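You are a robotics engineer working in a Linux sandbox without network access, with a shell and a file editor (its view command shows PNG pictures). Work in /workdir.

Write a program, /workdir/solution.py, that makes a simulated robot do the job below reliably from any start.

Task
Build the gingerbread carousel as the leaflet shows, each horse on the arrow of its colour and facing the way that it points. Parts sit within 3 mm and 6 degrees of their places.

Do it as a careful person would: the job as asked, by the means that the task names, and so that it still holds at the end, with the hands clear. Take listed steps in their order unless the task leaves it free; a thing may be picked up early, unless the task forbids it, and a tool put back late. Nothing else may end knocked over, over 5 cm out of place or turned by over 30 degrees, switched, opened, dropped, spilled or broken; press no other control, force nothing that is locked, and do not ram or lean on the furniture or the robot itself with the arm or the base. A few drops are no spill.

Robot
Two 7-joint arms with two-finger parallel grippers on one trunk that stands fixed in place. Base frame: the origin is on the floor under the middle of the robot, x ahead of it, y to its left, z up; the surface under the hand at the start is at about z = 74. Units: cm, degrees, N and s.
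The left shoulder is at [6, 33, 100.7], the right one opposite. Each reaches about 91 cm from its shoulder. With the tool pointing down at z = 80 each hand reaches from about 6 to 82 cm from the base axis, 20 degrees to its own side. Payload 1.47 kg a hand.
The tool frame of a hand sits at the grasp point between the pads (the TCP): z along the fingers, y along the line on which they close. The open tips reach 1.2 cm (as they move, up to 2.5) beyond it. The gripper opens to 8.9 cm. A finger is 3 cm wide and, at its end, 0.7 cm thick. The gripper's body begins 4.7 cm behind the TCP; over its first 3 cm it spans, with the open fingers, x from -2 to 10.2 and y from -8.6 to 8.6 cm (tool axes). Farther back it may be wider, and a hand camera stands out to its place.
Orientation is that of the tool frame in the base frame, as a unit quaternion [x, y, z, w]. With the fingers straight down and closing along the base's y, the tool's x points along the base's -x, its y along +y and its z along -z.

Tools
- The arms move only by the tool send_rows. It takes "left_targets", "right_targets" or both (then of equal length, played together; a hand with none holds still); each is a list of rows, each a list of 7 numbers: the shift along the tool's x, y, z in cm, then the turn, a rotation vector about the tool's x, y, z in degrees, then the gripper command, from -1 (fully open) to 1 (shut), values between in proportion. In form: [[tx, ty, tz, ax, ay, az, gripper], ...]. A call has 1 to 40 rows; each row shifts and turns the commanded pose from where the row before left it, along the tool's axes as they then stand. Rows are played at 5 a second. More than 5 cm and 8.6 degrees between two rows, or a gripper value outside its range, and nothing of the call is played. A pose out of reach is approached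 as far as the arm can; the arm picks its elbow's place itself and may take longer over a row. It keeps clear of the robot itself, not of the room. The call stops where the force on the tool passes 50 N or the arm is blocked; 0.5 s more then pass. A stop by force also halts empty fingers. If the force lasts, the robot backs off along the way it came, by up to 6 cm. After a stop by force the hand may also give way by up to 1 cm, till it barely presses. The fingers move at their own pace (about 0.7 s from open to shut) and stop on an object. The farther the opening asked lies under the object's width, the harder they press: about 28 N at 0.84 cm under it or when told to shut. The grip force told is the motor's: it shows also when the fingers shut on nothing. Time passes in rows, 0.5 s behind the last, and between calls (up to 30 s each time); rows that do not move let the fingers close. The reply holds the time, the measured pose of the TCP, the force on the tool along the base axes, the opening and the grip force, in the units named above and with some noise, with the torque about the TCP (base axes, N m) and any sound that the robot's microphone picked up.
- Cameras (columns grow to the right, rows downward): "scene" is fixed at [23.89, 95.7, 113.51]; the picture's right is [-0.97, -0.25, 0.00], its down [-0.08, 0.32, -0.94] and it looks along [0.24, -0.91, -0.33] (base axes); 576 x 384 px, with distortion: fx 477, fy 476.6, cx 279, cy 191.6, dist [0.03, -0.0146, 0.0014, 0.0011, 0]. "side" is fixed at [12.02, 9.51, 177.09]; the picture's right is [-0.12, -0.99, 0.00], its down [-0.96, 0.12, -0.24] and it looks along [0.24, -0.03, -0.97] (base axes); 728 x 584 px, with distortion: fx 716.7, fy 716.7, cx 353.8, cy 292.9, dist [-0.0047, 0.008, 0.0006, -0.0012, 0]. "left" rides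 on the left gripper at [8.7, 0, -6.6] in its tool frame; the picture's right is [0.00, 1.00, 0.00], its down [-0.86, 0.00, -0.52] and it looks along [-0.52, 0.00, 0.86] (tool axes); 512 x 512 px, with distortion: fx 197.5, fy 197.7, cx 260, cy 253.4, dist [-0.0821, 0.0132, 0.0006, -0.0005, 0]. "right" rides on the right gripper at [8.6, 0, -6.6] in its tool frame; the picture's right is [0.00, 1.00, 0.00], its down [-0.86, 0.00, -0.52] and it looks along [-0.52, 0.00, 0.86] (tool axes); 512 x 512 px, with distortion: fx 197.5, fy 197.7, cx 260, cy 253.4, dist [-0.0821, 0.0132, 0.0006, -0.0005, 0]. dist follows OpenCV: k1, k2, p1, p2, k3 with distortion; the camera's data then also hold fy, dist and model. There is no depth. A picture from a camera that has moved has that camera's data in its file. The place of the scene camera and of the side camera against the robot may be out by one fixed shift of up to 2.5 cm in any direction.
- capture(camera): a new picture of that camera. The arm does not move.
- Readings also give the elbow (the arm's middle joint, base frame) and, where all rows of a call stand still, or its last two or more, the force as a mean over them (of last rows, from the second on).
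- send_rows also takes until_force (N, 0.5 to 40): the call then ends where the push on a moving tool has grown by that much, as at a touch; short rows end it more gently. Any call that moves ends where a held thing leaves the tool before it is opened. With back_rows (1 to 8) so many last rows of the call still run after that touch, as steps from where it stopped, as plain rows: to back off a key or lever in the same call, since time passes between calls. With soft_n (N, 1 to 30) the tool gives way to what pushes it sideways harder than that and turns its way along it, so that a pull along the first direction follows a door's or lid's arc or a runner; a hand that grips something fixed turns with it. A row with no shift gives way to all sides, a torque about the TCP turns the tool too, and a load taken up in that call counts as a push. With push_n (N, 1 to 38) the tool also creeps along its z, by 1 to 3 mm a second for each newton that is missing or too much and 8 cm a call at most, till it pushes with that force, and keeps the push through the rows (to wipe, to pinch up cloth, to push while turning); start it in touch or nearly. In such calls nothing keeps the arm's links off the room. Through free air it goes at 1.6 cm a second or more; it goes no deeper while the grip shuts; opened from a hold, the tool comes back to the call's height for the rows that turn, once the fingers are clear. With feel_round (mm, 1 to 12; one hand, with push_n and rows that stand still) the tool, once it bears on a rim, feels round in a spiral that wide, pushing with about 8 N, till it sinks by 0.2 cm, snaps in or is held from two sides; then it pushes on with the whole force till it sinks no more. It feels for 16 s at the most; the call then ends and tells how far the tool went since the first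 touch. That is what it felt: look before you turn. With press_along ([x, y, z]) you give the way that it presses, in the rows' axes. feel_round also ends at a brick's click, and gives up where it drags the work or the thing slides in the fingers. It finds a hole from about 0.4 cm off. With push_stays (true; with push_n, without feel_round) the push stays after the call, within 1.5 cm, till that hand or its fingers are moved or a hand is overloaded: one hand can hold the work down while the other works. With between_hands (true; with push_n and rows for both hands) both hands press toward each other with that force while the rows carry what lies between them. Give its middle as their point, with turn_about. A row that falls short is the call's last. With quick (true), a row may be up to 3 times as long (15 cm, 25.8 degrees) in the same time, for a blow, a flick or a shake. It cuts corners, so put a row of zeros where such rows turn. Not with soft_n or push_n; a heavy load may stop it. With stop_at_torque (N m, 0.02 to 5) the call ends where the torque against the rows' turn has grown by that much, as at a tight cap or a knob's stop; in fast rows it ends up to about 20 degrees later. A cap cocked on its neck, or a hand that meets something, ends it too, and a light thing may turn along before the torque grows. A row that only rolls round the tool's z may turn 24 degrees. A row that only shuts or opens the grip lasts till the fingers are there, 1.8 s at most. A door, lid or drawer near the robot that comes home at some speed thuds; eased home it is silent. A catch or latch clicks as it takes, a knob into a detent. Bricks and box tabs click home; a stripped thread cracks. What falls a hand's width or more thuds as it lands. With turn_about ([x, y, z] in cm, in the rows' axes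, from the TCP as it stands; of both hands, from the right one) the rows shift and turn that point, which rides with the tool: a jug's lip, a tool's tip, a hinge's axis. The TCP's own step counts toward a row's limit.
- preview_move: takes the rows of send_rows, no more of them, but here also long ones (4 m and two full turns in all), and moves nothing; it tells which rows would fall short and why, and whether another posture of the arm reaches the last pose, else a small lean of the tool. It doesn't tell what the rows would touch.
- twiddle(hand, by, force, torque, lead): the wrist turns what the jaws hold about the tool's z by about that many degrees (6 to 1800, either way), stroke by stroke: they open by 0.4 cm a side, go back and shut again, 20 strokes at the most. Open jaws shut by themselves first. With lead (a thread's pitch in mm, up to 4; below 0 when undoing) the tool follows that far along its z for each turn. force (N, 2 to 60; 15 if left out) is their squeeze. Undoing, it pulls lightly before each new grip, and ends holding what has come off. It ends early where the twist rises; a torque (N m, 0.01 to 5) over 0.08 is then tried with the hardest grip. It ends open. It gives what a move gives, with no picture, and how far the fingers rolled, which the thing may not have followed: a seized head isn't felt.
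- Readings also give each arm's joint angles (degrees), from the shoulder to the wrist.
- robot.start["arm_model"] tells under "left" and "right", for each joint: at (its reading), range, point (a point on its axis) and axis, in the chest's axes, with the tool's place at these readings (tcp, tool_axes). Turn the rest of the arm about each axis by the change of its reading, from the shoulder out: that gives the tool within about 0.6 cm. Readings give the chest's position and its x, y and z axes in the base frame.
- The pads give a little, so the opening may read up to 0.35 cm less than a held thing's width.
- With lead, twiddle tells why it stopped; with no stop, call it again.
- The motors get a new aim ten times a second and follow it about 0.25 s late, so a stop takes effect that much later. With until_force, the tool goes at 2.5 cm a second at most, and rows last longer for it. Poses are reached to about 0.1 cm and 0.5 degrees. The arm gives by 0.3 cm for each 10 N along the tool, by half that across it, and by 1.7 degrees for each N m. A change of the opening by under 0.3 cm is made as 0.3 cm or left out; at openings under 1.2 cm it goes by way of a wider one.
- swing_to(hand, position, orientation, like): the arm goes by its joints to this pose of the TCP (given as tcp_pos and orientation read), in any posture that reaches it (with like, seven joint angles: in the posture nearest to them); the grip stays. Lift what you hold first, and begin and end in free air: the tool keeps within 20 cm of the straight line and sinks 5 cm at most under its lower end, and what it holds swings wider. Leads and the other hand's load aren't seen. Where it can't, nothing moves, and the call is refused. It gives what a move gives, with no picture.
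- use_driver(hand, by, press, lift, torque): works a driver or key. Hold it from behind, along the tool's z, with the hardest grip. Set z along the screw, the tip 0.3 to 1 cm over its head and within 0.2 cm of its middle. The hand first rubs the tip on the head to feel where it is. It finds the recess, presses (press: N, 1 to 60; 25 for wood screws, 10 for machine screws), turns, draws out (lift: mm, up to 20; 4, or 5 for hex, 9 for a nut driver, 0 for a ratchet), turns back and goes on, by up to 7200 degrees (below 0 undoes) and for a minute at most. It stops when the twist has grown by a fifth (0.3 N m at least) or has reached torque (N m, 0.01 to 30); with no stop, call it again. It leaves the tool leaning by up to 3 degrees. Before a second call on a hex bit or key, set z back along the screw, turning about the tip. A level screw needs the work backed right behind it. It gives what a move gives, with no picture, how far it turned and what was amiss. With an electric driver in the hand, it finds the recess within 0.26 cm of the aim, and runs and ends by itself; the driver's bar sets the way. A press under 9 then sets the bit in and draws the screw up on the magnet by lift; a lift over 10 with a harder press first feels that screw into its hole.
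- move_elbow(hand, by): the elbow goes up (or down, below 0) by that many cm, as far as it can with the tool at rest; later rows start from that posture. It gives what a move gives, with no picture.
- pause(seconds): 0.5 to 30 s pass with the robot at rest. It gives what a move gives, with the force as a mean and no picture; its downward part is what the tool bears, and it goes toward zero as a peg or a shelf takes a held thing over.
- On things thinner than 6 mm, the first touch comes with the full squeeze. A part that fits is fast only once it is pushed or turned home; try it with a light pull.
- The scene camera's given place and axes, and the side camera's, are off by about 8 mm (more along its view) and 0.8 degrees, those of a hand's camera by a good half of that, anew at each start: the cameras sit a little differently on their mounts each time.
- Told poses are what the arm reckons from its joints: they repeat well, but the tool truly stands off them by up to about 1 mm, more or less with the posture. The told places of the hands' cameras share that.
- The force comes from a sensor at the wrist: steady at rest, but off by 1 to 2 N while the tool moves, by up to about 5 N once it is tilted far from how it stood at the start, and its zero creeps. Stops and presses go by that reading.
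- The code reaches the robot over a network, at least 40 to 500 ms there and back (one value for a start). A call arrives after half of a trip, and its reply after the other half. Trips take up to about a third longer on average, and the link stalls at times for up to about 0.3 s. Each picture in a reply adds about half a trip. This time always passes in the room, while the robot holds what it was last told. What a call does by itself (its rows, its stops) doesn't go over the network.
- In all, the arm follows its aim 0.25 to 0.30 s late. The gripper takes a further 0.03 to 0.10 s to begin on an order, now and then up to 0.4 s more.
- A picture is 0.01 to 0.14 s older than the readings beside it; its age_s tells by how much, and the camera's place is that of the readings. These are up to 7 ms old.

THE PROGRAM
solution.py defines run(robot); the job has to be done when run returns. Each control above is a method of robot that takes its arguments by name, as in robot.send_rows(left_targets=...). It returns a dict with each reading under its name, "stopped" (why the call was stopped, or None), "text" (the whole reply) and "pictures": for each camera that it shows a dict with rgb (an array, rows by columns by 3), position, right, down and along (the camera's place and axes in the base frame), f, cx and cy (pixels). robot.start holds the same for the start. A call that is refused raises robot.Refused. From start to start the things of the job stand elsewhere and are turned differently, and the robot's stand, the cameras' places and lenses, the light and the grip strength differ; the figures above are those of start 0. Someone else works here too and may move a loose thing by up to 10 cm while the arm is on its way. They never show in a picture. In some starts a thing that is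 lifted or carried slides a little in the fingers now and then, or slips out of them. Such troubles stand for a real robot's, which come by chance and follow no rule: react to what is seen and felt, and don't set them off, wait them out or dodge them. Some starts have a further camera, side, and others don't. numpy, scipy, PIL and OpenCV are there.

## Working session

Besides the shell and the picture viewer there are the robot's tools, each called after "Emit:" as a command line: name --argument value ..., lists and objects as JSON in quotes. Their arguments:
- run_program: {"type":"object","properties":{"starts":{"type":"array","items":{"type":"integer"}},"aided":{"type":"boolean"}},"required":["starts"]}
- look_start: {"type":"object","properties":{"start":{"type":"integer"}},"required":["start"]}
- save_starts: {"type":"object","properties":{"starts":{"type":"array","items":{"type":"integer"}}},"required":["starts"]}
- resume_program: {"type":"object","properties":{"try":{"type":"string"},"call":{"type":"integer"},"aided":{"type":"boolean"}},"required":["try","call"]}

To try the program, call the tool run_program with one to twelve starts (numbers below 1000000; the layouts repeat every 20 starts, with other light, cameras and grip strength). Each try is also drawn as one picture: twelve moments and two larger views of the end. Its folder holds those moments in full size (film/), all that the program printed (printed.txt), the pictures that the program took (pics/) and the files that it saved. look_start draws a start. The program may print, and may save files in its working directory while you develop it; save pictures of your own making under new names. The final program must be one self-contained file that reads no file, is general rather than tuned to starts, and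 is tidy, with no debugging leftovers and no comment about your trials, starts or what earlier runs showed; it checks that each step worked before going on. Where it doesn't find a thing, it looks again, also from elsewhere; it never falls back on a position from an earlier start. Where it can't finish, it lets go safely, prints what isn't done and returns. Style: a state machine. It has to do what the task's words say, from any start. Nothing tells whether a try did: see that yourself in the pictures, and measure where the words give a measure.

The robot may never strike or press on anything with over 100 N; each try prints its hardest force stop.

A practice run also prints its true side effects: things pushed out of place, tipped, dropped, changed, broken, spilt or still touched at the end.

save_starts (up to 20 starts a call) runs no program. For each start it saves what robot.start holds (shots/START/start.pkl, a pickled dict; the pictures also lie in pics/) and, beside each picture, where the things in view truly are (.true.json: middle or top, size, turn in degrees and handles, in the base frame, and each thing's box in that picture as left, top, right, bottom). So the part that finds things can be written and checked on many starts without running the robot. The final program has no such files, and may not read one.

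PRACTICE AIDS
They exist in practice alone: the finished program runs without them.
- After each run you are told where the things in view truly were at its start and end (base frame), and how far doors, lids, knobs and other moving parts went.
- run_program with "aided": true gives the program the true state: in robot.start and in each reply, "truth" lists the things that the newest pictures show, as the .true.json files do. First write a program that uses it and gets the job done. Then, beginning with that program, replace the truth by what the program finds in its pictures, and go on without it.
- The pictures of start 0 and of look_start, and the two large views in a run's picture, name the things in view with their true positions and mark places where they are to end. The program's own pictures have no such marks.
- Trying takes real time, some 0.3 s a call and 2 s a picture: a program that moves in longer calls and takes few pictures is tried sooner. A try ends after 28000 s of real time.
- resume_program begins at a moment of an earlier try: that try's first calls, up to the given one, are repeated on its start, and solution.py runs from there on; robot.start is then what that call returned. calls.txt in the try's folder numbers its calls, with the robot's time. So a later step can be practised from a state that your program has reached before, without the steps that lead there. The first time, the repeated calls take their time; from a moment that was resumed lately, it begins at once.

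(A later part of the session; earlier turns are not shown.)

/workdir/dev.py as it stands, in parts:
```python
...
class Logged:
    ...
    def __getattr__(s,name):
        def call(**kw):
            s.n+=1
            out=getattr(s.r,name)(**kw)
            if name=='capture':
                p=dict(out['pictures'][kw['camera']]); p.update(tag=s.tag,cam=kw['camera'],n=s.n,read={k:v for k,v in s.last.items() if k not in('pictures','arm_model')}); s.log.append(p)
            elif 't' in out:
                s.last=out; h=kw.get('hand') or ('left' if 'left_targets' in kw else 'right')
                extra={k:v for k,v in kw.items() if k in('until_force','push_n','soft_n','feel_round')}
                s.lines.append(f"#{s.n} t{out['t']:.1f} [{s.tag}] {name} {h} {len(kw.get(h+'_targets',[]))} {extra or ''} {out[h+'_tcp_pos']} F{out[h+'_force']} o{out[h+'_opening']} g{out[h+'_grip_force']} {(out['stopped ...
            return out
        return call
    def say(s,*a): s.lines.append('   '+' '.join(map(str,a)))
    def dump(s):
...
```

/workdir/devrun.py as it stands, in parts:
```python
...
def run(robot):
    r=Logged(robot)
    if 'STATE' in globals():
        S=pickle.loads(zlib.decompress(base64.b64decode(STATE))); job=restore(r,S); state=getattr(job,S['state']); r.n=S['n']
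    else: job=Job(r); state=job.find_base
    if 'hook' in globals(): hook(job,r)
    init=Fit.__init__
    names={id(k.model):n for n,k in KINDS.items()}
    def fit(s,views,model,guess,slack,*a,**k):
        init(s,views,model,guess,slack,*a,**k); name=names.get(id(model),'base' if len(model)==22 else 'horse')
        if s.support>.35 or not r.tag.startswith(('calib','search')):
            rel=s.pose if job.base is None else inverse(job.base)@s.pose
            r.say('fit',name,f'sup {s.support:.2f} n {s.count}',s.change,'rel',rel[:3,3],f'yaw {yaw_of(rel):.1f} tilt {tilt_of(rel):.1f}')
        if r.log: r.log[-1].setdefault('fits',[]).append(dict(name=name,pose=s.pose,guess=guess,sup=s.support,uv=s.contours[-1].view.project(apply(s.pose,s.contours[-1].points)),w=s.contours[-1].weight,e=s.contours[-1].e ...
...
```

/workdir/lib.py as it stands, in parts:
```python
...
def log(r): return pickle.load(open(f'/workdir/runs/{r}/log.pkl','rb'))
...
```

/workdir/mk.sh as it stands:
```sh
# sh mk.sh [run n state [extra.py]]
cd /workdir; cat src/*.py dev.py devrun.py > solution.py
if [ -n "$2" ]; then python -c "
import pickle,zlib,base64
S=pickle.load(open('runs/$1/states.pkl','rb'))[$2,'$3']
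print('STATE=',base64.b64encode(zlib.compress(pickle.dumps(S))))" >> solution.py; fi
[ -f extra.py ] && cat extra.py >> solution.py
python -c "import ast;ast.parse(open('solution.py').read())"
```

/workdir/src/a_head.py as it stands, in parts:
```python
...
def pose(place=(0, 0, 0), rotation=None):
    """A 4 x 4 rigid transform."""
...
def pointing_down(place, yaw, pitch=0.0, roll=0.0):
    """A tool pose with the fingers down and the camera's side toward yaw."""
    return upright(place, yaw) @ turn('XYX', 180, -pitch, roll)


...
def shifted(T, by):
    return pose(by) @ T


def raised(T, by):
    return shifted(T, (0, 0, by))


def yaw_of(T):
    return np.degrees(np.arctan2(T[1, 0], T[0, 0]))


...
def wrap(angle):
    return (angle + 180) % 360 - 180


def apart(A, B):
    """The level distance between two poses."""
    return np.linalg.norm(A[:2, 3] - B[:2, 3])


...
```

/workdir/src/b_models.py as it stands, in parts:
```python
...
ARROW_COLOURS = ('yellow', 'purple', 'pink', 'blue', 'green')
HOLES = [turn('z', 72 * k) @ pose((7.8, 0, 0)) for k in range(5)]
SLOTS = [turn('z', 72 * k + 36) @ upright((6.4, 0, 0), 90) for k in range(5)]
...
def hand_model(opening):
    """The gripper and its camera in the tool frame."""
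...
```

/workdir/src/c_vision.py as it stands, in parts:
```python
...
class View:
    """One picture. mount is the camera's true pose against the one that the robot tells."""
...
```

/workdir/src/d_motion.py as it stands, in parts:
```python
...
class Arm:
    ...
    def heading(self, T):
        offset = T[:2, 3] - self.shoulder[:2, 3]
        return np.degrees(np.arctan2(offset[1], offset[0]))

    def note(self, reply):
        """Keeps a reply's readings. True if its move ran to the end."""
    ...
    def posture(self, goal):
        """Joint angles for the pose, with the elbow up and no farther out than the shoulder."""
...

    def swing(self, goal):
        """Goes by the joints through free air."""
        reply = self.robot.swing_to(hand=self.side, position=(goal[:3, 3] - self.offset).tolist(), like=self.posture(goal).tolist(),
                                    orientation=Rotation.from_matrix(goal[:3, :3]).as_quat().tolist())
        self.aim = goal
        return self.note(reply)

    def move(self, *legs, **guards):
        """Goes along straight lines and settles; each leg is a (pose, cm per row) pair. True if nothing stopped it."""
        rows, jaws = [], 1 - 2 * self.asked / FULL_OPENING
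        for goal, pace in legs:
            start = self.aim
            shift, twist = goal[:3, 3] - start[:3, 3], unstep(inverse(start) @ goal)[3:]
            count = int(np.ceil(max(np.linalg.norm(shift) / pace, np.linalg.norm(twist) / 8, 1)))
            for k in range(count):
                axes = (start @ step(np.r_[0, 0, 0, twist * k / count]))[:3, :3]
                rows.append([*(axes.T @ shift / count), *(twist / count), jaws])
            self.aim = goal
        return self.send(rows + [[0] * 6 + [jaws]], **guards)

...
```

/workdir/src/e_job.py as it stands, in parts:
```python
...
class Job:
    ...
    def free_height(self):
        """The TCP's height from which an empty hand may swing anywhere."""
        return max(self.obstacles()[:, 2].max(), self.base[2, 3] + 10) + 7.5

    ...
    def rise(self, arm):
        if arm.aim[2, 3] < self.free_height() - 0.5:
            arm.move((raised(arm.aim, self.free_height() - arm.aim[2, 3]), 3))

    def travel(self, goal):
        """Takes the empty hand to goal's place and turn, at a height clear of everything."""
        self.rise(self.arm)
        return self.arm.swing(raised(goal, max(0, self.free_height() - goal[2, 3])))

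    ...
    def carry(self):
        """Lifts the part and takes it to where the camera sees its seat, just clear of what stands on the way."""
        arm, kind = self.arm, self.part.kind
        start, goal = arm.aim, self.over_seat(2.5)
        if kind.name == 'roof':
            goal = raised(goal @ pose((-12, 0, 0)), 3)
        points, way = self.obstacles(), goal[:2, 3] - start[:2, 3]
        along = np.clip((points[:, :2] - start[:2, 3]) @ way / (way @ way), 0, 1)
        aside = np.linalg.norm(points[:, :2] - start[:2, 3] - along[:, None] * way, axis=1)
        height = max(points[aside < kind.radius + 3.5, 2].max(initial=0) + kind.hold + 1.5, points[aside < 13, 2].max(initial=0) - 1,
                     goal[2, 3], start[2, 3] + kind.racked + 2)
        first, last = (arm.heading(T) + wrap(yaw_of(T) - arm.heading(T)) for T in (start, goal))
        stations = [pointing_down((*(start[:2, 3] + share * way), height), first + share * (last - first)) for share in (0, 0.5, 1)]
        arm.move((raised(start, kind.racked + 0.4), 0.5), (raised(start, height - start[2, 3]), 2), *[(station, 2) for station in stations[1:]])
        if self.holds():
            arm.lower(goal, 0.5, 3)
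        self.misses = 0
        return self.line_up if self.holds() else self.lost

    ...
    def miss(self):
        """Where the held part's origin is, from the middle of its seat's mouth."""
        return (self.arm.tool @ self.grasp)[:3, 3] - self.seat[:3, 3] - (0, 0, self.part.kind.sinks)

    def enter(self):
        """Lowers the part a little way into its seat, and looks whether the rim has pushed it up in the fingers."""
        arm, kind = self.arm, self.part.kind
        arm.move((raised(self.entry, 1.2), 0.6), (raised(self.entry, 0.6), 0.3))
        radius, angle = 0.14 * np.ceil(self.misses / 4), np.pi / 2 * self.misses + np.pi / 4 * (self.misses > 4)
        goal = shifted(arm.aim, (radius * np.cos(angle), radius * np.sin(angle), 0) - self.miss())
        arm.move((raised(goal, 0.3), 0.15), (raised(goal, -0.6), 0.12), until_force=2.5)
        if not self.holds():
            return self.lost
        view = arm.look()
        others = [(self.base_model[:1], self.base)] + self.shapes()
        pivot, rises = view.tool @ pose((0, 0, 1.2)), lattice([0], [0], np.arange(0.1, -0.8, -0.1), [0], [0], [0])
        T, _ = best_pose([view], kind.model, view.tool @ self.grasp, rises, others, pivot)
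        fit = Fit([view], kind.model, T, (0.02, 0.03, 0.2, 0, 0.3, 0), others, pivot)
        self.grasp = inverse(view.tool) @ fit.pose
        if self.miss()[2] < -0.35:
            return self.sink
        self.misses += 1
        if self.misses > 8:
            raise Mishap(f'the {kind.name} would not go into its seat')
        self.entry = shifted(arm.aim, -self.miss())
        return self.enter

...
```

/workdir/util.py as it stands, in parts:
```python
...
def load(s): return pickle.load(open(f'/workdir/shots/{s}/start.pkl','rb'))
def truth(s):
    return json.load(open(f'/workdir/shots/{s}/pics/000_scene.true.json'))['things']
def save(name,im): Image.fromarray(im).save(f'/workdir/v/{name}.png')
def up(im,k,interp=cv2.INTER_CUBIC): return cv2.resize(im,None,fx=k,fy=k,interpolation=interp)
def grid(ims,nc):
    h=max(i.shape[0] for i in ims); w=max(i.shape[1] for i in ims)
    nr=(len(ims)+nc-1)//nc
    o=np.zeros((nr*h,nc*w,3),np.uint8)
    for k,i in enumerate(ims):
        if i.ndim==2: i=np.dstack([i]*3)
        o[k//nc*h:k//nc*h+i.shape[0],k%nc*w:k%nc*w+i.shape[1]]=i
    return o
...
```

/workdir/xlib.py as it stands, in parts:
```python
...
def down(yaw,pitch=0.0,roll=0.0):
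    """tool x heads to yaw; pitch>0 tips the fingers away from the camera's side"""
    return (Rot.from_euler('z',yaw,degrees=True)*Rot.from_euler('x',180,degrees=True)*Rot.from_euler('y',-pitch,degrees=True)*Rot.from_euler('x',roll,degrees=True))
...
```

```bash
cd /workdir && cat > t2.py <<'E'
from lib import *
rel={'yellow':(3,-22.8),'purple':(3,-28),'pink':(3,-33.2),'blue':(3,-17.6),'green':(3,-38.4)}
items=[(c,rel[c],SLOTS[k][:2,3]) for k,c in enumerate(ARROW_COLOURS)]+[('col',(-14.5,16.5),(0,0))]+[('st%d'%k,(-11.5,-21.6-4.6*i),HOLES[k][:2,3]) for i,k in enumerate((1,2,0,3,4))]+[('roof',(.5,30),(0,0))]+[('g%d'%k,(-16.7,0),HOLES[k][:2,3]) for k in range(5)]+[('cone',(-15.6,26),(0,0)),('star',(-11.5,-17),(0,0))]
print([i[0] for i in items])
for s in range(20):
    S=load(s); B=np.array(truth(s)[0]['centre'][:2]); c=np.array(S['chest position'])
    sh={h:(c+S['arm_model'][h]['point'][1]) for h in('left','right')}
    out=[]
    for n,a,b in items:
        r={h:max(np.linalg.norm(B+a-sh[h][:2]),np.linalg.norm(B+b-sh[h][:2])) for h in sh}; h=min(r,key=r.get); out.append(f'{h[0]}{r[h]:.0f}')
    print(s,B,sh['left'].round(1),' '.join(out))
print(S['arm_model']['left'])
E
python t2.py
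```

```text
['yellow', 'purple', 'pink', 'blue', 'green', 'col', 'st1', 'st2', 'st0', 'st3', 'st4', 'roof', 'g0', 'g1', 'g2', 'g3', 'g4', 'cone', 'star']
0 [48.2 13. ] [  6.   33.  100.7] l62 r66 r58 r57 r63 l47 l52 l55 l59 r55 r59 l47 l54 l46 l39 l44 l52 l47 l48
1 [48.6  1.4] [  6.   33.  100.7] r61 r57 r50 r50 r57 l53 r61 r53 r61 r47 r52 l53 l59 l51 l45 r47 r52 l53 r55
2 [48.6 12.7] [  6.   33.  100.7] l63 r66 r58 r57 r64 l47 l52 l56 l60 r55 r59 l47 l54 l47 l40 l44 l53 l47 l49
3 [43.3 17.2] [  6.   33.  100.7] l56 l60 r59 l52 r63 l40 l45 l49 l53 r55 r58 l40 l48 l41 l33 l37 l46 l40 l42
4 [53.7  2.9] [  6.   33.  100.7] r66 r62 r55 r55 r62 l56 l63 r58 r66 r52 r58 l56 l63 l55 l49 r52 r58 l56 l59
5 [48.5 10.4] [  6.   33.  100.7] l64 r64 r56 r55 r62 l48 l54 l58 l62 r53 r58 l48 l55 l47 l40 l45 l54 l48 l50
6 [48.5  7.9] [  6.   33.  100.7] r65 r62 r55 r53 r60 l49 l56 r58 l64 r51 r56 l49 l56 l48 l42 l47 l55 l49 l52
7 [48.1  4.8] [  6.   33.  100.7] r63 r59 r52 r51 r58 l51 l58 r55 r63 r49 r54 l51 l57 l49 l43 l49 r54 l51 l55
8 [43.4  2.8] [  6.   33.  100.7] r58 r55 r47 r46 r53 l48 l58 r51 r58 r44 r49 l48 l54 l46 l40 r44 r49 l48 r52
9 [41.8  1.8] [  6.   33.  100.7] r56 r53 r46 r44 r51 l48 r57 r49 r56 r42 r47 l48 l54 l45 l40 r42 r47 l48 r50
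10 [47.3  4. ] [  6.   33.  100.7] r62 r58 r51 r50 r57 l50 l59 r54 r61 r48 r53 l50 l57 l49 l43 r48 r53 l50 l55
11 [42.8 14.6] [  6.   33.  100.7] l57 l61 r56 l54 r61 l41 l47 l51 l55 r53 r56 l41 l48 l41 l33 l38 l47 l41 l43
12 [43.4  7.9] [  6.   33.  100.7] r62 r59 r51 r50 r56 l45 l53 r55 r61 r48 r52 l45 l52 l44 l37 l43 l51 l45 l49
13 [43.1 11.7] [  6.   33.  100.7] l60 r62 r54 r52 r59 l43 l50 l54 l58 r51 r54 l43 l50 l42 l35 l40 l49 l43 l46
14 [42.8  7.7] [  6.   33.  100.7] r61 r58 r51 r49 r56 l45 l53 r55 r60 r47 r51 l45 l51 l43 l37 l43 l51 l45 l49
15 [43.1 13.9] [  6.   33.  100.7] l58 l62 r56 r54 r60 l42 l48 l52 l56 r52 r56 l42 l49 l41 l34 l39 l48 l42 l44
16 [42.7  6.1] [  6.   33.  100.7] r60 r57 r49 r48 r55 l46 l55 r53 r59 r46 r50 l46 l52 l44 l38 l44 r50 l46 l51
17 [43.5  3.7] [  6.   33.  100.7] r59 r56 r48 r47 r54 l48 l57 r52 r58 r45 r50 l48 l54 l46 l40 r45 r50 l48 r52
18 [43.2 12.4] [  6.   33.  100.7] l59 r62 r55 r53 r59 l43 l49 l53 l57 r51 r55 l43 l49 l42 l35 l40 l49 l43 l46
19 [43.4 -7.1] [  6.   33.  100.7] r52 r48 r41 r41 r48 r48 r52 r44 r52 r38 r44 l55 r52 l52 r44 r38 r44 l55 r45
{'at': [28.6, -1.18, 3.85, 112.38, 0.11, 68.81, -147.58], 'range': [[-175.0, 175.0], [-116.0, 118.0], [-175.0, 175.0], [-3.0, 181.0], [-175.0, 175.0], [-95.0, 178.0], [-175.0, 175.0]], 'point': [[6.0, 33.0, 0.0], [6.0, 33.0, 0.0], [5.47, 33.29, 29.29], [9.9, 30.47, 29.4], [39.21, 11.84, 24.24], [39.21, 11.84, 24.24], [45.62, 7.76, 14.54]], 'axis': [[0.0, 0.0, -1.0], [0.4787, 0.878, 0.0], [0.0181, -0.0099, -0.9998], [0.5366, 0.8438, 0.0014], [-0.787, 0.4999, 0.3617], [0.536, 0.8442, -0.0004], [0.0004, 0.0003, 1.0]], 'slides': [False, False, False, False, False, False, False], 'tcp': [45.62, 7.76, -0.44], 'tool_axes': [[-1.0, -0.0001, 0.0004], [-0.0001, 1.0, -0.0003], [-0.0004, -0.0003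, -1.0]]}
```

```bash
cd /workdir && python - <<'E'
s=open('src/d_motion.py').read()
old=s[s.index("    def swing(self, goal):"):s.index("    def move(self")]
new='''    def farthest(self, height):
        """How far from the shoulder the TCP can stand at this height with the fingers down."""
        return 7.6 + np.sqrt(max(63 ** 2 - (height + 24.7 - self.shoulder[2, 3]) ** 2, 0))

    def within_reach(self, T):
        """T, or the nearest place at its height that the arm reaches."""
        way, reach = (T - self.shoulder)[:3, 3] * [1, 1, 0], apart(T, self.shoulder)
        return shifted(T, way * (np.clip(reach, 22, self.farthest(T[2, 3])) / reach - 1))

    def level_way(self, start, goal, pace):
        """Legs from start to goal on which the wrist turns the way that keeps it within its range."""
        first, last = (self.heading(T) + wrap(yaw_of(T) - self.heading(T)) for T in (start, goal))
        return [(pointing_down((start[:3, 3] + goal[:3, 3]) / 2, (first + last) / 2), pace), (goal, pace)]

    def swing(self, goal):
        """Goes through free air, by the joints if the robot finds a way."""
        try:
            reply = self.robot.swing_to(hand=self.side, position=(goal[:3, 3] - self.offset).tolist(), like=self.posture(goal).tolist(),
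                                        orientation=Rotation.from_matrix(goal[:3, :3]).as_quat().tolist())
        except self.robot.Refused:
            return self.move(*self.level_way(self.aim, goal, 3))
        self.aim = goal
        return self.note(reply)

'''
s=s.replace(old,new)
open('src/d_motion.py','w').write(s)
s=open('src/e_job.py').read()
s=s.replace("return self.arm.swing(raised(goal, max(0, self.free_height() - goal[2, 3])))","return self.arm.swing(self.arm.within_reach(raised(goal, max(0, self.free_height() - goal[2, 3]))))")
s=s.replace("arm.move((raised(arm.aim, self.free_height() - arm.aim[2, 3]), 3))","arm.move((arm.within_reach(raised(arm.aim, self.free_height() - arm.aim[2, 3])), 3))")
s=s.replace('''        first, last = (arm.heading(T) + wrap(yaw_of(T) - arm.heading(T)) for T in (start, goal))
        stations = [pointing_down((*(start[:2, 3] + share * way), height), first + share * (last - first)) for share in (0, 0.5, 1)]
        arm.move((raised(start, kind.racked + 0.4), 0.5), (raised(start, height - start[2, 3]), 2), *[(station, 2) for station in stations[1:]])
''','''        first, last = (raised(T, height - T[2, 3]) for T in (start, goal))
        arm.move((raised(start, kind.racked + 0.4), 0.5), (first, 2), *arm.level_way(first, last, 2))
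''')
s=s.replace('''        arm.move((raised(self.entry, 1.2), 0.6), (raised(self.entry, 0.6), 0.3))
        radius, angle = 0.14 * np.ceil(self.misses / 4), np.pi / 2 * self.misses + np.pi / 4 * (self.misses > 4)
        goal = shifted(arm.aim, (radius * np.cos(angle), radius * np.sin(angle), 0) - self.miss())
        arm.move((raised(goal, 0.3), 0.15), (raised(goal, -0.6), 0.12), until_force=2.5)
''','''        radius, angle = 0.14 * np.ceil(self.misses / 4), np.pi / 2 * self.misses + np.pi / 4 * (self.misses > 4)
        target = np.array([radius * np.cos(angle), radius * np.sin(angle), 0.3])
        arm.move((raised(shifted(self.entry, target), 0.7), 0.6), (raised(shifted(self.entry, target), 0.2), 0.25))
        for _ in range(4):
            arm.move((shifted(arm.aim, (target - self.miss()) * [0.8, 0.8, 1]), 0.12))
            if np.linalg.norm((target - self.miss())[:2]) < 0.05:
                break
        arm.move((raised(arm.aim, -0.6 - self.miss()[2]), 0.12), until_force=2.5)
''')
open('src/e_job.py','w').write(s)
s=open('devrun.py').read()
s=s.replace("    if 'hook' in globals()","    r.job=job\n    if 'hook' in globals()")
open('devrun.py','w').write(s)
s=open('dev.py').read()
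s=s.replace("{out[h+'_tcp_pos']} F","{out[h+'_tcp_pos']} {s.err(h,out)} F")
s=s.replace("    def say(s","""    def err(s,h,out):
        j=s.__dict__.get('job')
        if j is None: return ''
        a=j.arms[h=='left']; e=np.add(out[h+'_tcp_pos'],a.offset)-a.aim[:3,3]
        t='e(%.2f %.2f %.2f)'%tuple(e)
        if j.grasp is not None and s.tag.startswith(('enter','sink')): t+=' m(%.2f %.2f %.2f)'%tuple(j.miss()+np.subtract(out[h+'_tcp_pos'],a.readings[h+'_tcp_pos']))
        return t
    def say(s""")
open('dev.py','w').write(s)
E
sh mk.sh 015_start0 63 choose
```

```text
(no output)
```

Emit:
resume_program --try "015_start0" --call 63

```text
start 0: the program ran to its end; ended at 406 s after 141 calls; force stops 0; side effects: none; picture: runs/016_start0/film.png
truly, at the start (base frame, cm): gingerbread base middle [48.2, 13.0, 76.9], turned -90.0 degrees; pink gingerbread horse middle [51.2, -20.2, 79.0], turned 180.0 degrees; blue gingerbread horse middle [51.2, -4.6, 79.0], turned 0.0 degrees; green gingerbread horse middle [51.2, -25.4, 79.0], turned 0.0 degrees; yellow gingerbread horse middle [51.2, -9.8, 79.0], turned 180.0 degrees; purple gingerbread horse middle [51.2, -15.0, 79.0], turned 0.0 degrees; wafer column middle [33.7, 29.5, 80.8], turned -90.0 degrees; candy stick middle [36.7, -8.6, 82.6], turned -90.0 degrees; gumdrop middle [31.5, 23.4, 76.5], turned -90.0 degrees; candy stick middle [36.7, -13.2, 82.6], turned -90.0 degrees; gumdrop middle [31.5, 18.2, 76.5], turned -90.0 degrees; candy stick middle [36.7, -17.8, 82.6], turned -90.0 degrees; gumdrop middle [31.5, 13.0, 76.5], turned -90.0 degrees; candy stick middle [36.7, -22.4, 82.6], turned -90.0 degrees; gumdrop middle [31.5, 7.8, 76.5], turned -90.0 degrees;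 candy stick middle [36.7, -27.0, 82.6], turned -90.0 degrees
truly, at the end (base frame, cm): gingerbread base middle [48.2, 13.0, 76.9], turned -90.0 degrees; pink gingerbread horse middle [41.8, 13.0, 79.8], turned -90.0 degrees; blue gingerbread horse middle [46.2, 6.9, 79.8], turned -18.0 degrees; green gingerbread horse middle [53.3, 9.2, 79.8], turned 54.0 degrees; yellow gingerbread horse middle [53.4, 16.7, 79.8], turned 126.0 degrees; purple gingerbread horse middle [46.2, 19.1, 79.8], turned -162.0 degrees; wafer column middle [48.2, 13.0, 82.2], turned -106.0 degrees; candy stick middle [36.7, -8.6, 82.6], turned -90.0 degrees; gumdrop middle [31.5, 23.4, 76.5], turned -90.0 degrees; candy stick middle [36.7, -13.2, 82.6], turned -90.0 degrees; gumdrop middle [31.5, 18.2, 76.5], turned -90.0 degrees; candy stick middle [36.7, -17.8, 82.6], turned -90.0 degrees; gumdrop middle [31.5, 13.0, 76.5], turned -90.0 degrees; candy stick middle [36.7, -22.4, 82.6], turned -90.0 degrees; gumdrop middle [31.5, 7.8, 76.5], turned -90.0 degrees; candy stick middle [36.7, -27.0, 82.6], turned -90.0 degrees
Stopped: the stick could not be taken to its seat
Not done: stick, stick, stick, stick, stick, roof, gumdrop, gumdrop, gumdrop, gumdrop, gumdrop, cone, star
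real 340 s
```

```bash
cd /workdir && cat > tr.sh <<'E'
sed -e 's/send_rows //; s/  */ /g; s/until_force/uf/; s/\[\([a-z_]*\) [a-z ]*\]/\1/' runs/$1/trace.txt | cut -c1-${2:-170}
E
sh tr.sh 016_start0 | grep -E "enter|sink|fit|take|MISHAP|choose" | grep -v "^== \(check\|release\)" | head -190
```

```text
== choose yellow horse -> approach n 63 cpu 0.0 purple horse left 180 18
 fit horse sup 0.80 n 66 [ 0.03 0.046 -0. 0. 0. -0.386 0.022] rel [ 3.079 -27.916 -2.398] yaw -0.4 tilt 0.0
 fit horse sup 0.73 n 109 [-0.042 -0.054 -0. 0. 0. 0.269 0.011] rel [ 3.036 -27.97 -2.398] yaw -0.1 tilt 0.0
 fit horse sup 0.76 n 176 [ 0.086 0.007 -0.116 0. 0. 0.072 0.013] rel [ 3.122 -27.963 -2.514] yaw -0.1 tilt 0.0
== approach purple horse -> take n 68 cpu 0.8 
#69 t166.5 take left 10 {'uf': 4} [51.19, -14.92, 81.42] e(-0.01 -0.03 -0.00) F[0.4, -0.5, 0.2] o2.04 g0.1 
#70 t167.8 take left 1 [51.2, -14.92, 81.42] e(0.00 -0.03 -0.00) F[0.4, -0.5, 0.2] o0.89 g0.1 
#71 t169.4 take left 2 [51.2, -14.92, 81.42] e(0.00 -0.03 -0.00) F[0.5, -0.6, 0.1] o0.89 g1.9 
#72 t171.1 take left 2 [51.2, -14.92, 81.42] e(0.00 -0.03 -0.00) F[0.5, -0.5, 0.1] o0.89 g3.1 
== take purple horse -> carry n 72 cpu 0.0 grasp [0.005 0. 5.598] tilt 0.2
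 fit horse sup 0.68 n 88 [-0.05 -0.001 -0.04 0.045 0.346 0.204 -0.004] rel [-2.05 6.006 2.476] yaw -162.0 tilt 0.4
 fit base sup 0.96 n 695 [ 0.002 0.025 0.043 0.189 0.054 -0.024 -0.013] rel [0.002 0.025 0.043] yaw -0.0 tilt 0.2
== line_up purple horse -> enter n 75 cpu 0.5 grasp [-0.019 -0.004 5.558] tilt 0.4
#76 t184.2 enter left 6 [46.14, 19.29, 84.47] e(-0.07 0.01 -0.05) m(-0.02 0.08 0.51) F[0.7, -0.3, 0.0] o0.89 g3.0 
#77 t185.6 enter left 3 [46.18, 19.16, 84.3] e(-0.04 -0.06 -0.01) m(0.03 -0.06 0.34) F[0.6, -0.3, 0.1] o0.89 g3.2 
#78 t186.9 enter left 2 [46.16, 19.26, 84.28] e(-0.04 -0.01 0.01) m(0.01 0.04 0.32) F[1.0, -0.2, 0.3] o0.89 g3.1 
#79 t189.0 enter left 9 {'uf': 2.5} [46.19, 19.24, 83.63] e(-0.01 -0.03 0.28) m(0.04 0.02 -0.33) F[0.5, -0.5, 0.1] o0.89 g3.5 stopped in row 7 (left hand): the force on t
 fit horse sup 0.76 n 86 [-0.007 0.021 -0.018 0. -0.185 0. 0.004] rel [-1.969 6.093 -0.245] yaw -161.9 tilt 0.3
== enter purple horse -> enter n 80 cpu 0.2 miss [ 0.01 0.001 -0.31 ] grasp [-0.04 0.016 5.539] tilt 0.2
#81 t191.7 enter left 6 [46.15, 19.35, 84.51] e(-0.03 -0.03 0.07) m(-0.03 0.11 0.57) F[0.3, -0.6, 0.3] o0.89 g3.4 
#82 t193.3 enter left 4 [46.24, 19.38, 84.19] e(0.05 -0.03 0.02) m(0.07 0.13 0.25) F[0.7, -0.3, 0.2] o0.89 g3.5 
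#83 t194.6 enter left 2 [46.12, 19.36, 84.31] e(-0.02 -0.06 0.09) m(-0.05 0.11 0.37) F[0.7, -0.5, 0.0] o0.89 g3.0 
#84 t195.8 enter left 2 [46.11, 19.48, 84.21] e(-0.06 0.04 0.06) m(-0.06 0.23 0.27) F[0.7, -0.3, 0.1] o0.89 g3.0 
#85 t197.0 enter left 2 [46.23, 19.39, 84.18] e(0.01 0.02 -0.00) m(0.06 0.14 0.24) F[0.3, -0.5, 0.2] o0.89 g2.9 
#86 t199.0 enter left 8 {'uf': 2.5} [46.25, 19.38, 83.86] e(0.03 0.01 0.52) m(0.08 0.13 -0.08) F[0.3, -0.4, -0.1] o0.89 g2.9 stopped in row 6 (left hand): the force on th
 fit horse sup 0.70 n 87 [-0.004 -0.006 0.056 0. 0.152 0. -0.002] rel [-1.892 6.231 0.028] yaw -161.9 tilt 0.5
== enter purple horse -> enter n 87 cpu 0.3 miss [ 0.088 0.139 -0.037] grasp [-0.033 0.011 5.496] tilt 0.4
#88 t201.5 enter left 5 [45.98, 19.18, 84.39] e(-0.04 -0.06 -0.01) m(-0.18 -0.06 0.49) F[0.5, -0.4, 0.1] o0.89 g3.5 
#89 t202.9 enter left 3 [46.02, 19.32, 84.2] e(-0.04 0.03 -0.00) m(-0.14 0.08 0.30) F[0.6, -0.3, 0.0] o0.89 g3.6 
#90 t204.2 enter left 2 [46.02, 19.18, 84.18] e(-0.04 -0.05 -0.02) m(-0.14 -0.06 0.28) F[0.7, -0.5, 0.0] o0.89 g2.9 
#91 t205.4 enter left 2 [46.0, 19.33, 84.29] e(-0.06 0.05 0.07) m(-0.16 0.09 0.39) F[0.4, -0.7, 0.0] o0.89 g3.3 
#92 t206.6 enter left 2 [46.02, 19.18, 84.16] e(-0.06 -0.02 0.04) m(-0.14 -0.06 0.26) F[0.3, -0.9, 0.1] o0.89 g3.7 
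#93 t209.2 enter left 9 {'uf': 2.5} [46.05, 19.17, 83.25] e(-0.03 -0.03 -0.01) m(-0.11 -0.07 -0.65) F[0.7, -0.4, 0.4] o0.89 g3.0 
 fit horse sup 0.71 n 79 [-0.007 0.002 -0.055 0. 0.158 0. 0.001] rel [-2.086 6.02 -0.627] yaw -161.9 tilt 0.6
== enter purple horse -> sink n 94 cpu 0.3 miss [-0.107 -0.072 -0.692] grasp [-0.028 0.013 5.541] tilt 0.5
#95 t212.3 sink left 8 {'uf': 3} [46.04, 19.18, 82.36] e(-0.04 -0.02 0.04) m(-0.12 -0.06 -1.58) F[0.7, -0.5, 0.3] o0.89 g3.3 
== sink purple horse -> release n 95 cpu 0.0 miss [-0.117 -0.062 -1.582]
 fit base sup 0.96 n 635 [ 0.03 -0.003 0.032 0.208 0.025 0.021 -0.012] rel [ 0.03 -0.003 0.032] yaw 0.0 tilt 0.2
 fit horse sup 0.77 n 105 [ 0.01 0.013 -0.046 -0.416 0.762 -0.119 0. ] rel [-1.985 6.076 -1.581] yaw -162.1 tilt 0.9
#99 t218.3 choose left 5 [46.01, 19.15, 95.91] e(-0.07 -0.05 0.07) F[0.8, -0.2, 0.1] o2.04 g0.1 
#100 t220.9 choose swing_to left 0 [34.87, 55.09, 108.31] e(-11.21 35.89 12.47) F[0.6, -0.6, -0.2] o2.04 g0.0 
== choose purple horse -> approach n 100 cpu 0.0 pink horse right 0 90
 fit horse sup 0.89 n 65 [ 0.02 0.011 0. 0. 0. 2.463 -0.001] rel [ 2.992 -33.205 -2.397] yaw 179.9 tilt 0.0
 fit horse sup 0.86 n 104 [ 0.024 -0.001 -0.001 0. 0. 0.187 0.001] rel [ 2.968 -33.204 -2.399] yaw -179.9 tilt 0.0
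 fit horse sup 0.88 n 169 [-0.02 0.001 0.018 0. 0. -0.025 -0. ] rel [ 2.988 -33.205 -2.381] yaw -180.0 tilt 0.0
== approach pink horse -> take n 104 cpu 0.8 
#105 t230.1 take right 9 {'uf': 4} [51.13, -20.29, 81.54] e(-0.02 -0.03 -0.04) F[-0.3, -0.2, 0.2] o1.96 g0.1 
#106 t231.4 take right 1 [51.13, -20.28, 81.55] e(-0.02 -0.02 -0.03) F[-0.3, -0.1, 0.3] o0.92 g0.1 
#107 t233.0 take right 2 [51.13, -20.28, 81.55] e(-0.02 -0.02 -0.03) F[-0.5, -0.2, 0.0] o0.89 g0.7 
#108 t234.6 take right 2 [51.13, -20.28, 81.55] e(-0.02 -0.02 -0.03) F[-0.2, -0.3, 0.3] o0.89 g2.5 
== take pink horse -> carry n 108 cpu 0.0 grasp [-0. 0. 5.572] tilt 0.3
 fit horse sup 0.77 n 87 [-0.071 0.012 -0.028 -0.03 0.278 -0.041 -0. ] rel [-6.417 -0.077 2.487] yaw -90.0 tilt 0.1
 fit base sup 0.97 n 639 [ 0.002 -0.001 0.05 0.037 -0.024 0.188 -0.011] rel [ 0.002 -0.001 0.05 ] yaw 0.2 tilt 0.0
== line_up pink horse -> enter n 111 cpu 0.5 grasp [-0.05 0.014 5.544] tilt 0.2
#112 t246.2 enter right 6 [41.9, 13.02, 84.47] e(0.06 0.01 -0.02) m(0.08 0.03 0.52) F[-0.3, -0.1, 0.0] o0.89 g2.5 
#113 t247.6 enter right 3 [41.79, 12.99, 84.29] e(0.02 0.01 0.02) m(-0.02 0.01 0.34) F[-0.1, -0.3, -0.2] o0.89 g3.5 
#114 t250.2 enter right 9 {'uf': 2.5} [41.8, 12.99, 83.3] e(0.03 0.01 -0.03) m(-0.01 0.01 -0.65) F[-0.4, -0.2, 0.1] o0.89 g2.2 
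 fit horse sup 0.71 n 78 [-0.003 -0.016 0.036 0. 0.117 0. -0.004] rel [-6.428 0.019 -0.639] yaw -90.2 tilt 0.3
== enter pink horse -> sink n 115 cpu 0.5 miss [-0.029 0.018 -0.687] grasp [-0.044 -0.002 5.581] tilt 0.2
#116 t253.5 sink right 8 {'uf': 3} [41.8, 13.01, 82.44] e(0.03 0.03 0.05) m(-0.03 0.04 -1.55) F[0.0, -0.3, -0.5] o0.89 g2.7 
== sink pink horse -> release n 116 cpu 0.0 miss [-0.029 0.038 -1.547]
 fit base sup 0.97 n 577 [-0.015 -0.005 0.019 -0.005 -0.002 -0.013 -0.011] rel [-0.015 -0.005 0.019] yaw -0.0 tilt 0.0
 fit horse sup 0.68 n 106 [ 0.002 -0.011 0.001 0.28 0.379 -0.08 0.007] rel [-6.41 -0.001 -1.552] yaw -90.1 tilt 0.5
== choose pink horse -> approach n 119 cpu 0.0 blue horse right -0 -18
 fit horse sup 0.89 n 63 [-0.008 -0.01 0.001 0. 0. 0.234 0.003] rel [ 2.97 -17.607 -2.403] yaw 0.1 tilt 0.0
 fit horse sup 0.81 n 73 [-0.15 0.013 -0. 0. 0. 0.01 -0.016] rel [ 2.97 -17.593 -2.403] yaw 0.1 tilt 0.0
 fit horse sup 0.85 n 134 [-0.002 -0.005 -0.01 0. 0. 0.058 -0.009] rel [ 2.968 -17.599 -2.413] yaw 0.1 tilt 0.0
== approach blue horse -> take n 124 cpu 0.9 
#125 t269.1 take right 10 {'uf': 4} [51.17, -4.66, 81.45] e(-0.05 -0.01 -0.10) F[0.0, -0.2, 0.0] o2.04 g0.1 
#126 t270.3 take right 1 [51.18, -4.65, 81.47] e(-0.04 -0.00 -0.08) F[-0.2, -0.2, -0.1] o0.89 g0.1 
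#127 t271.9 take right 2 [51.18, -4.65, 81.46] e(-0.04 -0.00 -0.09) F[0.0, -0.2, 0.1] o0.89 g1.3 
#128 t273.6 take right 2 [51.17, -4.65, 81.46] e(-0.05 -0.00 -0.09) F[0.0, -0.3, -0.1] o0.89 g3.6 
== take blue horse -> carry n 128 cpu 0.0 grasp [0.036 0. 5.514] tilt 0.2
 fit horse sup 0.81 n 94 [-0.033 0.018 -0.002 -0.175 -0.096 0.096 0.007] rel [-1.983 -6.101 2.429] yaw -17.8 tilt 0.2
 fit base sup 0.96 n 605 [-0.022 0.001 0.01 -0.031 -0.003 -0.032 -0.009] rel [-0.022 0.001 0.01 ] yaw -0.0 tilt 0.0
== line_up blue horse -> enter n 131 cpu 0.8 grasp [-0.004 0.031 5.513] tilt 0.2
#132 t283.4 enter right 6 [46.19, 6.88, 84.39] e(-0.01 -0.00 -0.07) m(-0.05 -0.01 0.51) F[0.0, -0.4, -0.1] o0.89 g3.7 
#133 t284.8 enter right 3 [46.2, 6.91, 84.18] e(-0.04 0.02 -0.07) m(-0.04 0.02 0.30) F[-0.2, -0.1, -0.1] o0.89 g2.6 
#134 t287.4 enter right 9 {'uf': 2.5} [46.2, 6.9, 83.32] e(-0.04 0.01 -0.04) m(-0.04 0.01 -0.56) F[0.1, -0.5, 0.1] o0.89 g3.2 
 fit horse sup 0.81 n 83 [ 0. -0.027 -0. 0. 0.091 0. 0.022] rel [-2.002 -6.049 -0.551] yaw -18.2 tilt 0.1
== enter blue horse -> sink n 135 cpu 0.5 miss [-0.025 0.039 -0.565] grasp [0.003 0.004 5.512] tilt 0.1
#136 t290.9 sink right 9 {'uf': 3} [46.25, 6.92, 82.26] e(0.01 0.03 -0.03) m(0.03 0.06 -1.62) F[0.0, -0.4, 0.6] o0.89 g3.5 
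== sink blue horse -> release n 136 cpu 0.0 miss [ 0.025 0.059 -1.625]
 fit base sup 0.97 n 568 [-0.022 -0.013 0.003 -0.009 0.034 0.017 -0.01 ] rel [-0.022 -0.013 0.003] yaw 0.0 tilt 0.0
 fit horse sup 0.75 n 75 [-0. -0.002 -0.017 -0.03 -0.109 -0.124 0.003] rel [-1.979 -6.09 -1.603] yaw -18.1 tilt 0.1
== choose blue horse -> approach n 139 cpu 0.0 green horse right 0 54
 fit horse sup 0.92 n 59 [ 0.014 -0.01 0.001 0. 0. 0.012 0.009] rel [ 3.015 -38.41 -2.398] yaw 0.1 tilt 0.0
 fit horse sup 0.78 n 72 [-0.054 0.012 -0. 0. 0. 0.086 -0.015] rel [ 2.961 -38.398 -2.398] yaw 0.2 tilt 0.0
 fit horse sup 0.83 n 140 [ 0.053 -0.008 0.046 0. 0. -0.051 -0.007] rel [ 3.014 -38.406 -2.351] yaw 0.1 tilt 0.0
== approach green horse -> take n 144 cpu 1.3 
#145 t306.7 take right 9 {'uf': 4} [51.25, -25.44, 81.65] e(-0.01 0.02 0.04) F[-0.1, -0.3, -0.2] o2.04 g0.0 
#146 t307.9 take right 1 [51.25, -25.45, 81.65] e(-0.01 0.01 0.04) F[-0.2, -0.2, -0.2] o0.89 g0.1 
#147 t309.5 take right 2 [51.25, -25.45, 81.65] e(-0.01 0.01 0.04) F[0.0, -0.1, -0.2] o0.89 g2.1 
== take green horse -> carry n 147 cpu 0.0 grasp [-0.006 0. 5.643] tilt 0.2
 fit horse sup 0.70 n 93 [ 0.01 -0.004 0.022 0.027 -0.178 -0.149 0.016] rel [ 5.199 -3.767 2.537] yaw 54.0 tilt 0.3
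 fit base sup 0.94 n 517 [ 0.007 -0.023 -0.018 -0.011 0.03 0.005 -0.009] rel [ 0.007 -0.023 -0.018] yaw 0.0 tilt 0.0
== line_up green horse -> enter n 150 cpu 0.5 grasp [-0.01 -0.006 5.664] tilt 0.3
#151 t321.2 enter right 6 [53.43, 9.2, 84.49] e(0.06 0.02 0.05) m(0.06 0.02 0.49) F[0.1, 0.0, 0.0] o0.89 g1.9 
#152 t322.7 enter right 3 [53.31, 9.14, 84.26] e(-0.01 -0.02 0.00) m(-0.06 -0.04 0.26) F[0.1, -0.2, -0.2] o0.89 g2.4 
#153 t323.9 enter right 2 [53.34, 9.17, 84.29] e(-0.03 -0.03 -0.01) m(-0.04 -0.02 0.29) F[0.0, -0.4, -0.6] o0.89 g3.0 
#154 t326.5 enter right 9 {'uf': 2.5} [53.39, 9.2, 83.43] e(0.02 -0.00 0.02) m(0.01 0.01 -0.57) F[-0.1, -0.2, -0.2] o0.89 g2.4 
 fit horse sup 0.83 n 85 [ 0.001 -0.012 0.007 0. -0.017 0. 0.025] rel [ 5.192 -3.738 -0.6 ] yaw 54.0 tilt 0.3
== enter green horse -> sink n 155 cpu 0.4 miss [ 0.015 0.024 -0.58 ] grasp [-0.01 -0.017 5.672] tilt 0.3
#156 t329.8 sink right 8 {'uf': 3} [53.4, 9.23, 82.43] e(0.03 0.03 0.07) m(0.03 0.05 -1.58) F[0.1, -0.2, 0.9] o0.89 g2.1 
== sink green horse -> release n 156 cpu 0.0 miss [ 0.025 0.054 -1.58 ]
 fit base sup 0.95 n 483 [-0.038 0.017 -0.016 -0.071 0.06 0.03 -0.009] rel [-0.038 0.017 -0.016] yaw 0.0 tilt 0.1
 fit horse sup 0.69 n 73 [ 0.005 0.013 -0.025 -0.383 0.139 0.484 0.031] rel [ 5.169 -3.751 -1.645] yaw 54.5 tilt 0.4
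#160 t336.1 choose right 5 [53.36, 9.26, 95.9] e(-0.01 0.06 0.04) F[-0.1, -0.2, 0.0] o1.96 g0.0 
#161 t338.7 choose swing_to right 0 [34.95, -29.12, 108.36] e(-18.42 -38.32 12.50) F[-0.3, -0.3, -0.4] o1.96 g0.1 
== choose green horse -> approach n 161 cpu 0.1 column left 345 330
 fit column sup 0.89 n 66 [ 0.028 0.05 -0. 0. 0. 0. -0.008] rel [-14.48 16.514 -2.994] yaw -0.1 tilt 0.0
 fit column sup 0.85 n 344 [0.098 0.008 0.003 0. 0. 0. 0.014] rel [-14.532 16.522 -2.991] yaw -0.1 tilt 0.0
 fit column sup 0.87 n 424 [ 0.065 -0.016 0.098 0. 0. 0. -0.013] rel [-14.467 16.506 -2.893] yaw -0.1 tilt 0.0
== approach column -> take n 165 cpu 1.6 
#166 t348.1 take left 12 {'uf': 4} [33.63, 29.54, 84.22] e(0.02 -0.03 -0.02) F[0.5, -0.4, 0.2] o5.04 g0.1 
#167 t349.3 take left 1 [33.65, 29.55, 84.24] e(0.04 -0.02 -0.00) F[0.5, -0.5, 0.2] o3.64 g0.0 
#168 t350.9 take left 2 [33.65, 29.55, 84.24] e(0.04 -0.02 -0.00) F[0.4, -0.5, 0.2] o3.55 g0.2 
#169 t352.6 take left 2 [33.65, 29.55, 84.24] e(0.04 -0.02 -0.00) F[0.3, -0.5, 0.3] o3.55 g2.3 
== take column -> carry n 169 cpu 0.0 grasp [-0.046 0. 8.797] tilt 0.0
 fit column sup 0.81 n 406 [ 0.005 -0.024 0.005 -0.071 0.031 0. -0.003] rel [-0.024 0.019 2.453] yaw -15.3 tilt 0.2
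 fit base sup 0.95 n 372 [ 0.028 0.002 0.018 0.031 0.132 -0.154 -0.004] rel [0.028 0.002 0.018] yaw -0.2 tilt 0.1
== line_up column -> enter n 172 cpu 0.6 grasp [-0.036 -0.014 8.802] tilt 0.1
#173 t362.7 enter left 6 [48.19, 13.05, 87.71] e(0.01 0.01 0.01) m(0.01 0.01 0.55) F[0.7, -0.6, -0.2] o3.55 g2.6 
#174 t364.4 enter left 4 [48.18, 13.03, 87.49] e(0.01 -0.01 0.05) m(0.00 -0.01 0.33) F[0.3, -0.4, -0.3] o3.55 g2.4 
#175 t367.0 enter left 9 {'uf': 2.5} [48.22, 13.04, 86.48] e(0.05 0.00 -0.03) m(0.04 -0.00 -0.68) F[0.5, -0.4, -0.3] o3.55 g2.0 
 fit column sup 0.79 n 371 [ 0.003 -0.025 0.028 0. -0.169 0. 0.001] rel [ 0.034 0.028 -0.685] yaw -15.1 tilt 0.4
== enter column -> sink n 176 cpu 0.5 miss [ 0.038 0.027 -0.704] grasp [-0.055 -0.039 8.829] tilt 0.2
#177 t370.3 sink left 8 {'uf': 3} [48.22, 13.01, 85.58] e(0.05 -0.03 -0.00) m(0.04 -0.00 -1.60) F[0.3, -0.3, -0.1] o3.55 g2.2 
== sink column -> release n 177 cpu 0.0 miss [ 0.038 -0.003 -1.604]
 fit base sup 0.95 n 305 [ 0.005 -0.003 0.01 0.113 0.14 0.004 -0.003] rel [ 0.005 -0.003 0.01 ] yaw 0.0 tilt 0.2
 fit column sup 0.94 n 310 [ 0.001 0. -0.069 -0.124 -0.224 0. 0.005] rel [-0.002 0.001 -1.65 ] yaw 0.0 tilt 0.3
== choose column -> approach n 180 cpu 0.1 stick left 300 345
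 fit stick sup 0.81 n 21 [ 0.136 -0.198 -0. 0. 0. 0. -0.01 ] rel [-11.34 -21.653 -1.602] yaw 0.1 tilt 0.0
 fit stick sup 0.52 n 74 [ 0.146 -0.151 -0.001 0. 0. 0. -0.038] rel [-10.893 -22.404 -1.603] yaw 0.1 tilt 0.0
== approach stick -> choose n 185 cpu 0.8 
== choose stick -> approach n 185 cpu 0.1 stick left 285 345
 fit stick sup 0.34 n 22 [ 0.007 -0.169 0. 0. 0. 0. 0.008] rel [-10.886 -22.273 -1.603] yaw 0.1 tilt 0.0
 fit stick sup 0.96 n 26 [ 0.058 -0.227 -0. 0. 0. 0. 0.007] rel [-11.362 -21.629 -1.6 ] yaw 0.1 tilt 0.0
== approach stick -> choose n 188 cpu 0.9 
== choose stick -> approach n 188 cpu 0.1 stick left 300 345
 fit stick sup 0.91 n 22 [ 0.137 -0.188 -0. 0. 0. 0. -0.013] rel [-11.375 -21.667 -1.6 ] yaw 0.1 tilt 0.0
 fit stick sup 0.59 n 75 [ 0.03 -0.028 -0. 0. 0. 0. -0.018] rel [-11.045 -22.144 -1.601] yaw 0.1 tilt 0.0
== approach stick -> choose n 192 cpu 0.6 
== choose stick -> approach n 192 cpu 0.1 stick left 300 345
 fit stick sup 0.92 n 24 [ 0.147 -0.101 -0. 0. 0. 0. -0.009] rel [-11.348 -21.646 -1.601] yaw 0.1 tilt 0.0
 fit stick sup 0.55 n 74 [ 0.135 -0.186 -0.001 0. 0. 0. -0.032] rel [-10.911 -22.431 -1.602] yaw 0.1 tilt 0.0
== approach stick -> choose n 197 cpu 0.7 
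== choose stick -> approach n 197 cpu 0.1 stick left 285 345
 fit stick sup 0.29 n 24 [ 0.025 -0.177 -0. 0. 0. 0. 0.004] rel [-10.886 -22.308 -1.602] yaw 0.1 tilt 0.0
 fit stick sup 0.78 n 25 [-0.224 0.3 0. 0. 0. 0. -0.005] rel [-11.344 -21.703 -1.6 ] yaw 0.1 tilt 0.0
== approach stick -> choose n 200 cpu 0.8 
== choose stick -> approach n 200 cpu 0.1 stick left 300 345
 fit stick sup 0.86 n 22 [ 0.134 -0.222 -0. 0. 0. 0. -0.008] rel [-11.36 -21.625 -1.6 ] yaw 0.1 tilt 0.0
 fit stick sup 0.50 n 74 [ 0.064 0.012 -0.001 0. 0. 0. -0.026] rel [-10.995 -22.212 -1.6 ] yaw 0.1 tilt 0.0
== approach stick -> choose n 204 cpu 0.6 
 MISHAP the stick could not be taken to its seat
== choose stick -> give_up n 204 cpu 0.0 stick left 300 345
```

```bash
cd /workdir && cat >> lib.py <<'E'
def view_of(p):
    c=p['cam']; m=p['ctx']['mounts'][c]; v=View(p,m[0],m[1],m[2]); rd=p['read']
    v.tool=pose(rd[c+'_tcp_pos']+m[3],Rotation.from_quat(rd[c+'_orientation'])); v.others=[(hand_model(rd[c+'_opening']),v.tool)]; v.open_rows=307; return v
def drawn(p,names=None,size=420,pad=16,whole=False):
    v=view_of(p); fs=[f for f in p.get('fits',[]) if (names is None or f['name'] in names) and len(f['uv'])]
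    if fs and not whole:
        uv=np.vstack([f['uv'] for f in fs]); lo=np.maximum(uv.min(0)-pad,0).astype(int); hi=np.minimum(uv.max(0)+pad,512).astype(int)
    else: lo,hi=np.array([0,0]),np.array([512,420])
    k=size/(hi-lo).max(); im=up((255*(v.rgb[lo[1]:hi[1],lo[0]:hi[0]]/240).clip(0,1)**.8).astype(np.uint8),k)
    for f in fs:
        for q,w,e in zip(f['uv'],f['w'],f['e']):
            q=(q-lo+.5)*k-.5; cv2.circle(im,(int(round(q[0])),int(round(q[1]))),1,(0,255,0) if w>.2 and abs(e)<.9 else (0,0,255) if w<=.2 else (255,0,255),-1)
    cv2.putText(im,f"{p['n']} {p['tag'][:14]}",(2,12),0,.45,(255,255,0)); return im
def byn(L): return {p['n']:p for p in L}
E
python - <<'E'
from lib import *
P=byn(log('016_start0')); print(list(P))
save('a',grid([drawn(P[n],size=560,pad=30) for n in (183,185,190,192)]+[drawn(P[185],size=560,whole=True)],3))
E
```

```text
[66, 68, 75, 80, 87, 94, 98, 102, 104, 111, 115, 119, 122, 124, 131, 135, 139, 142, 144, 150, 155, 159, 163, 165, 172, 176, 180, 183, 185, 188, 190, 192, 195, 197, 200, 202, 204]
```

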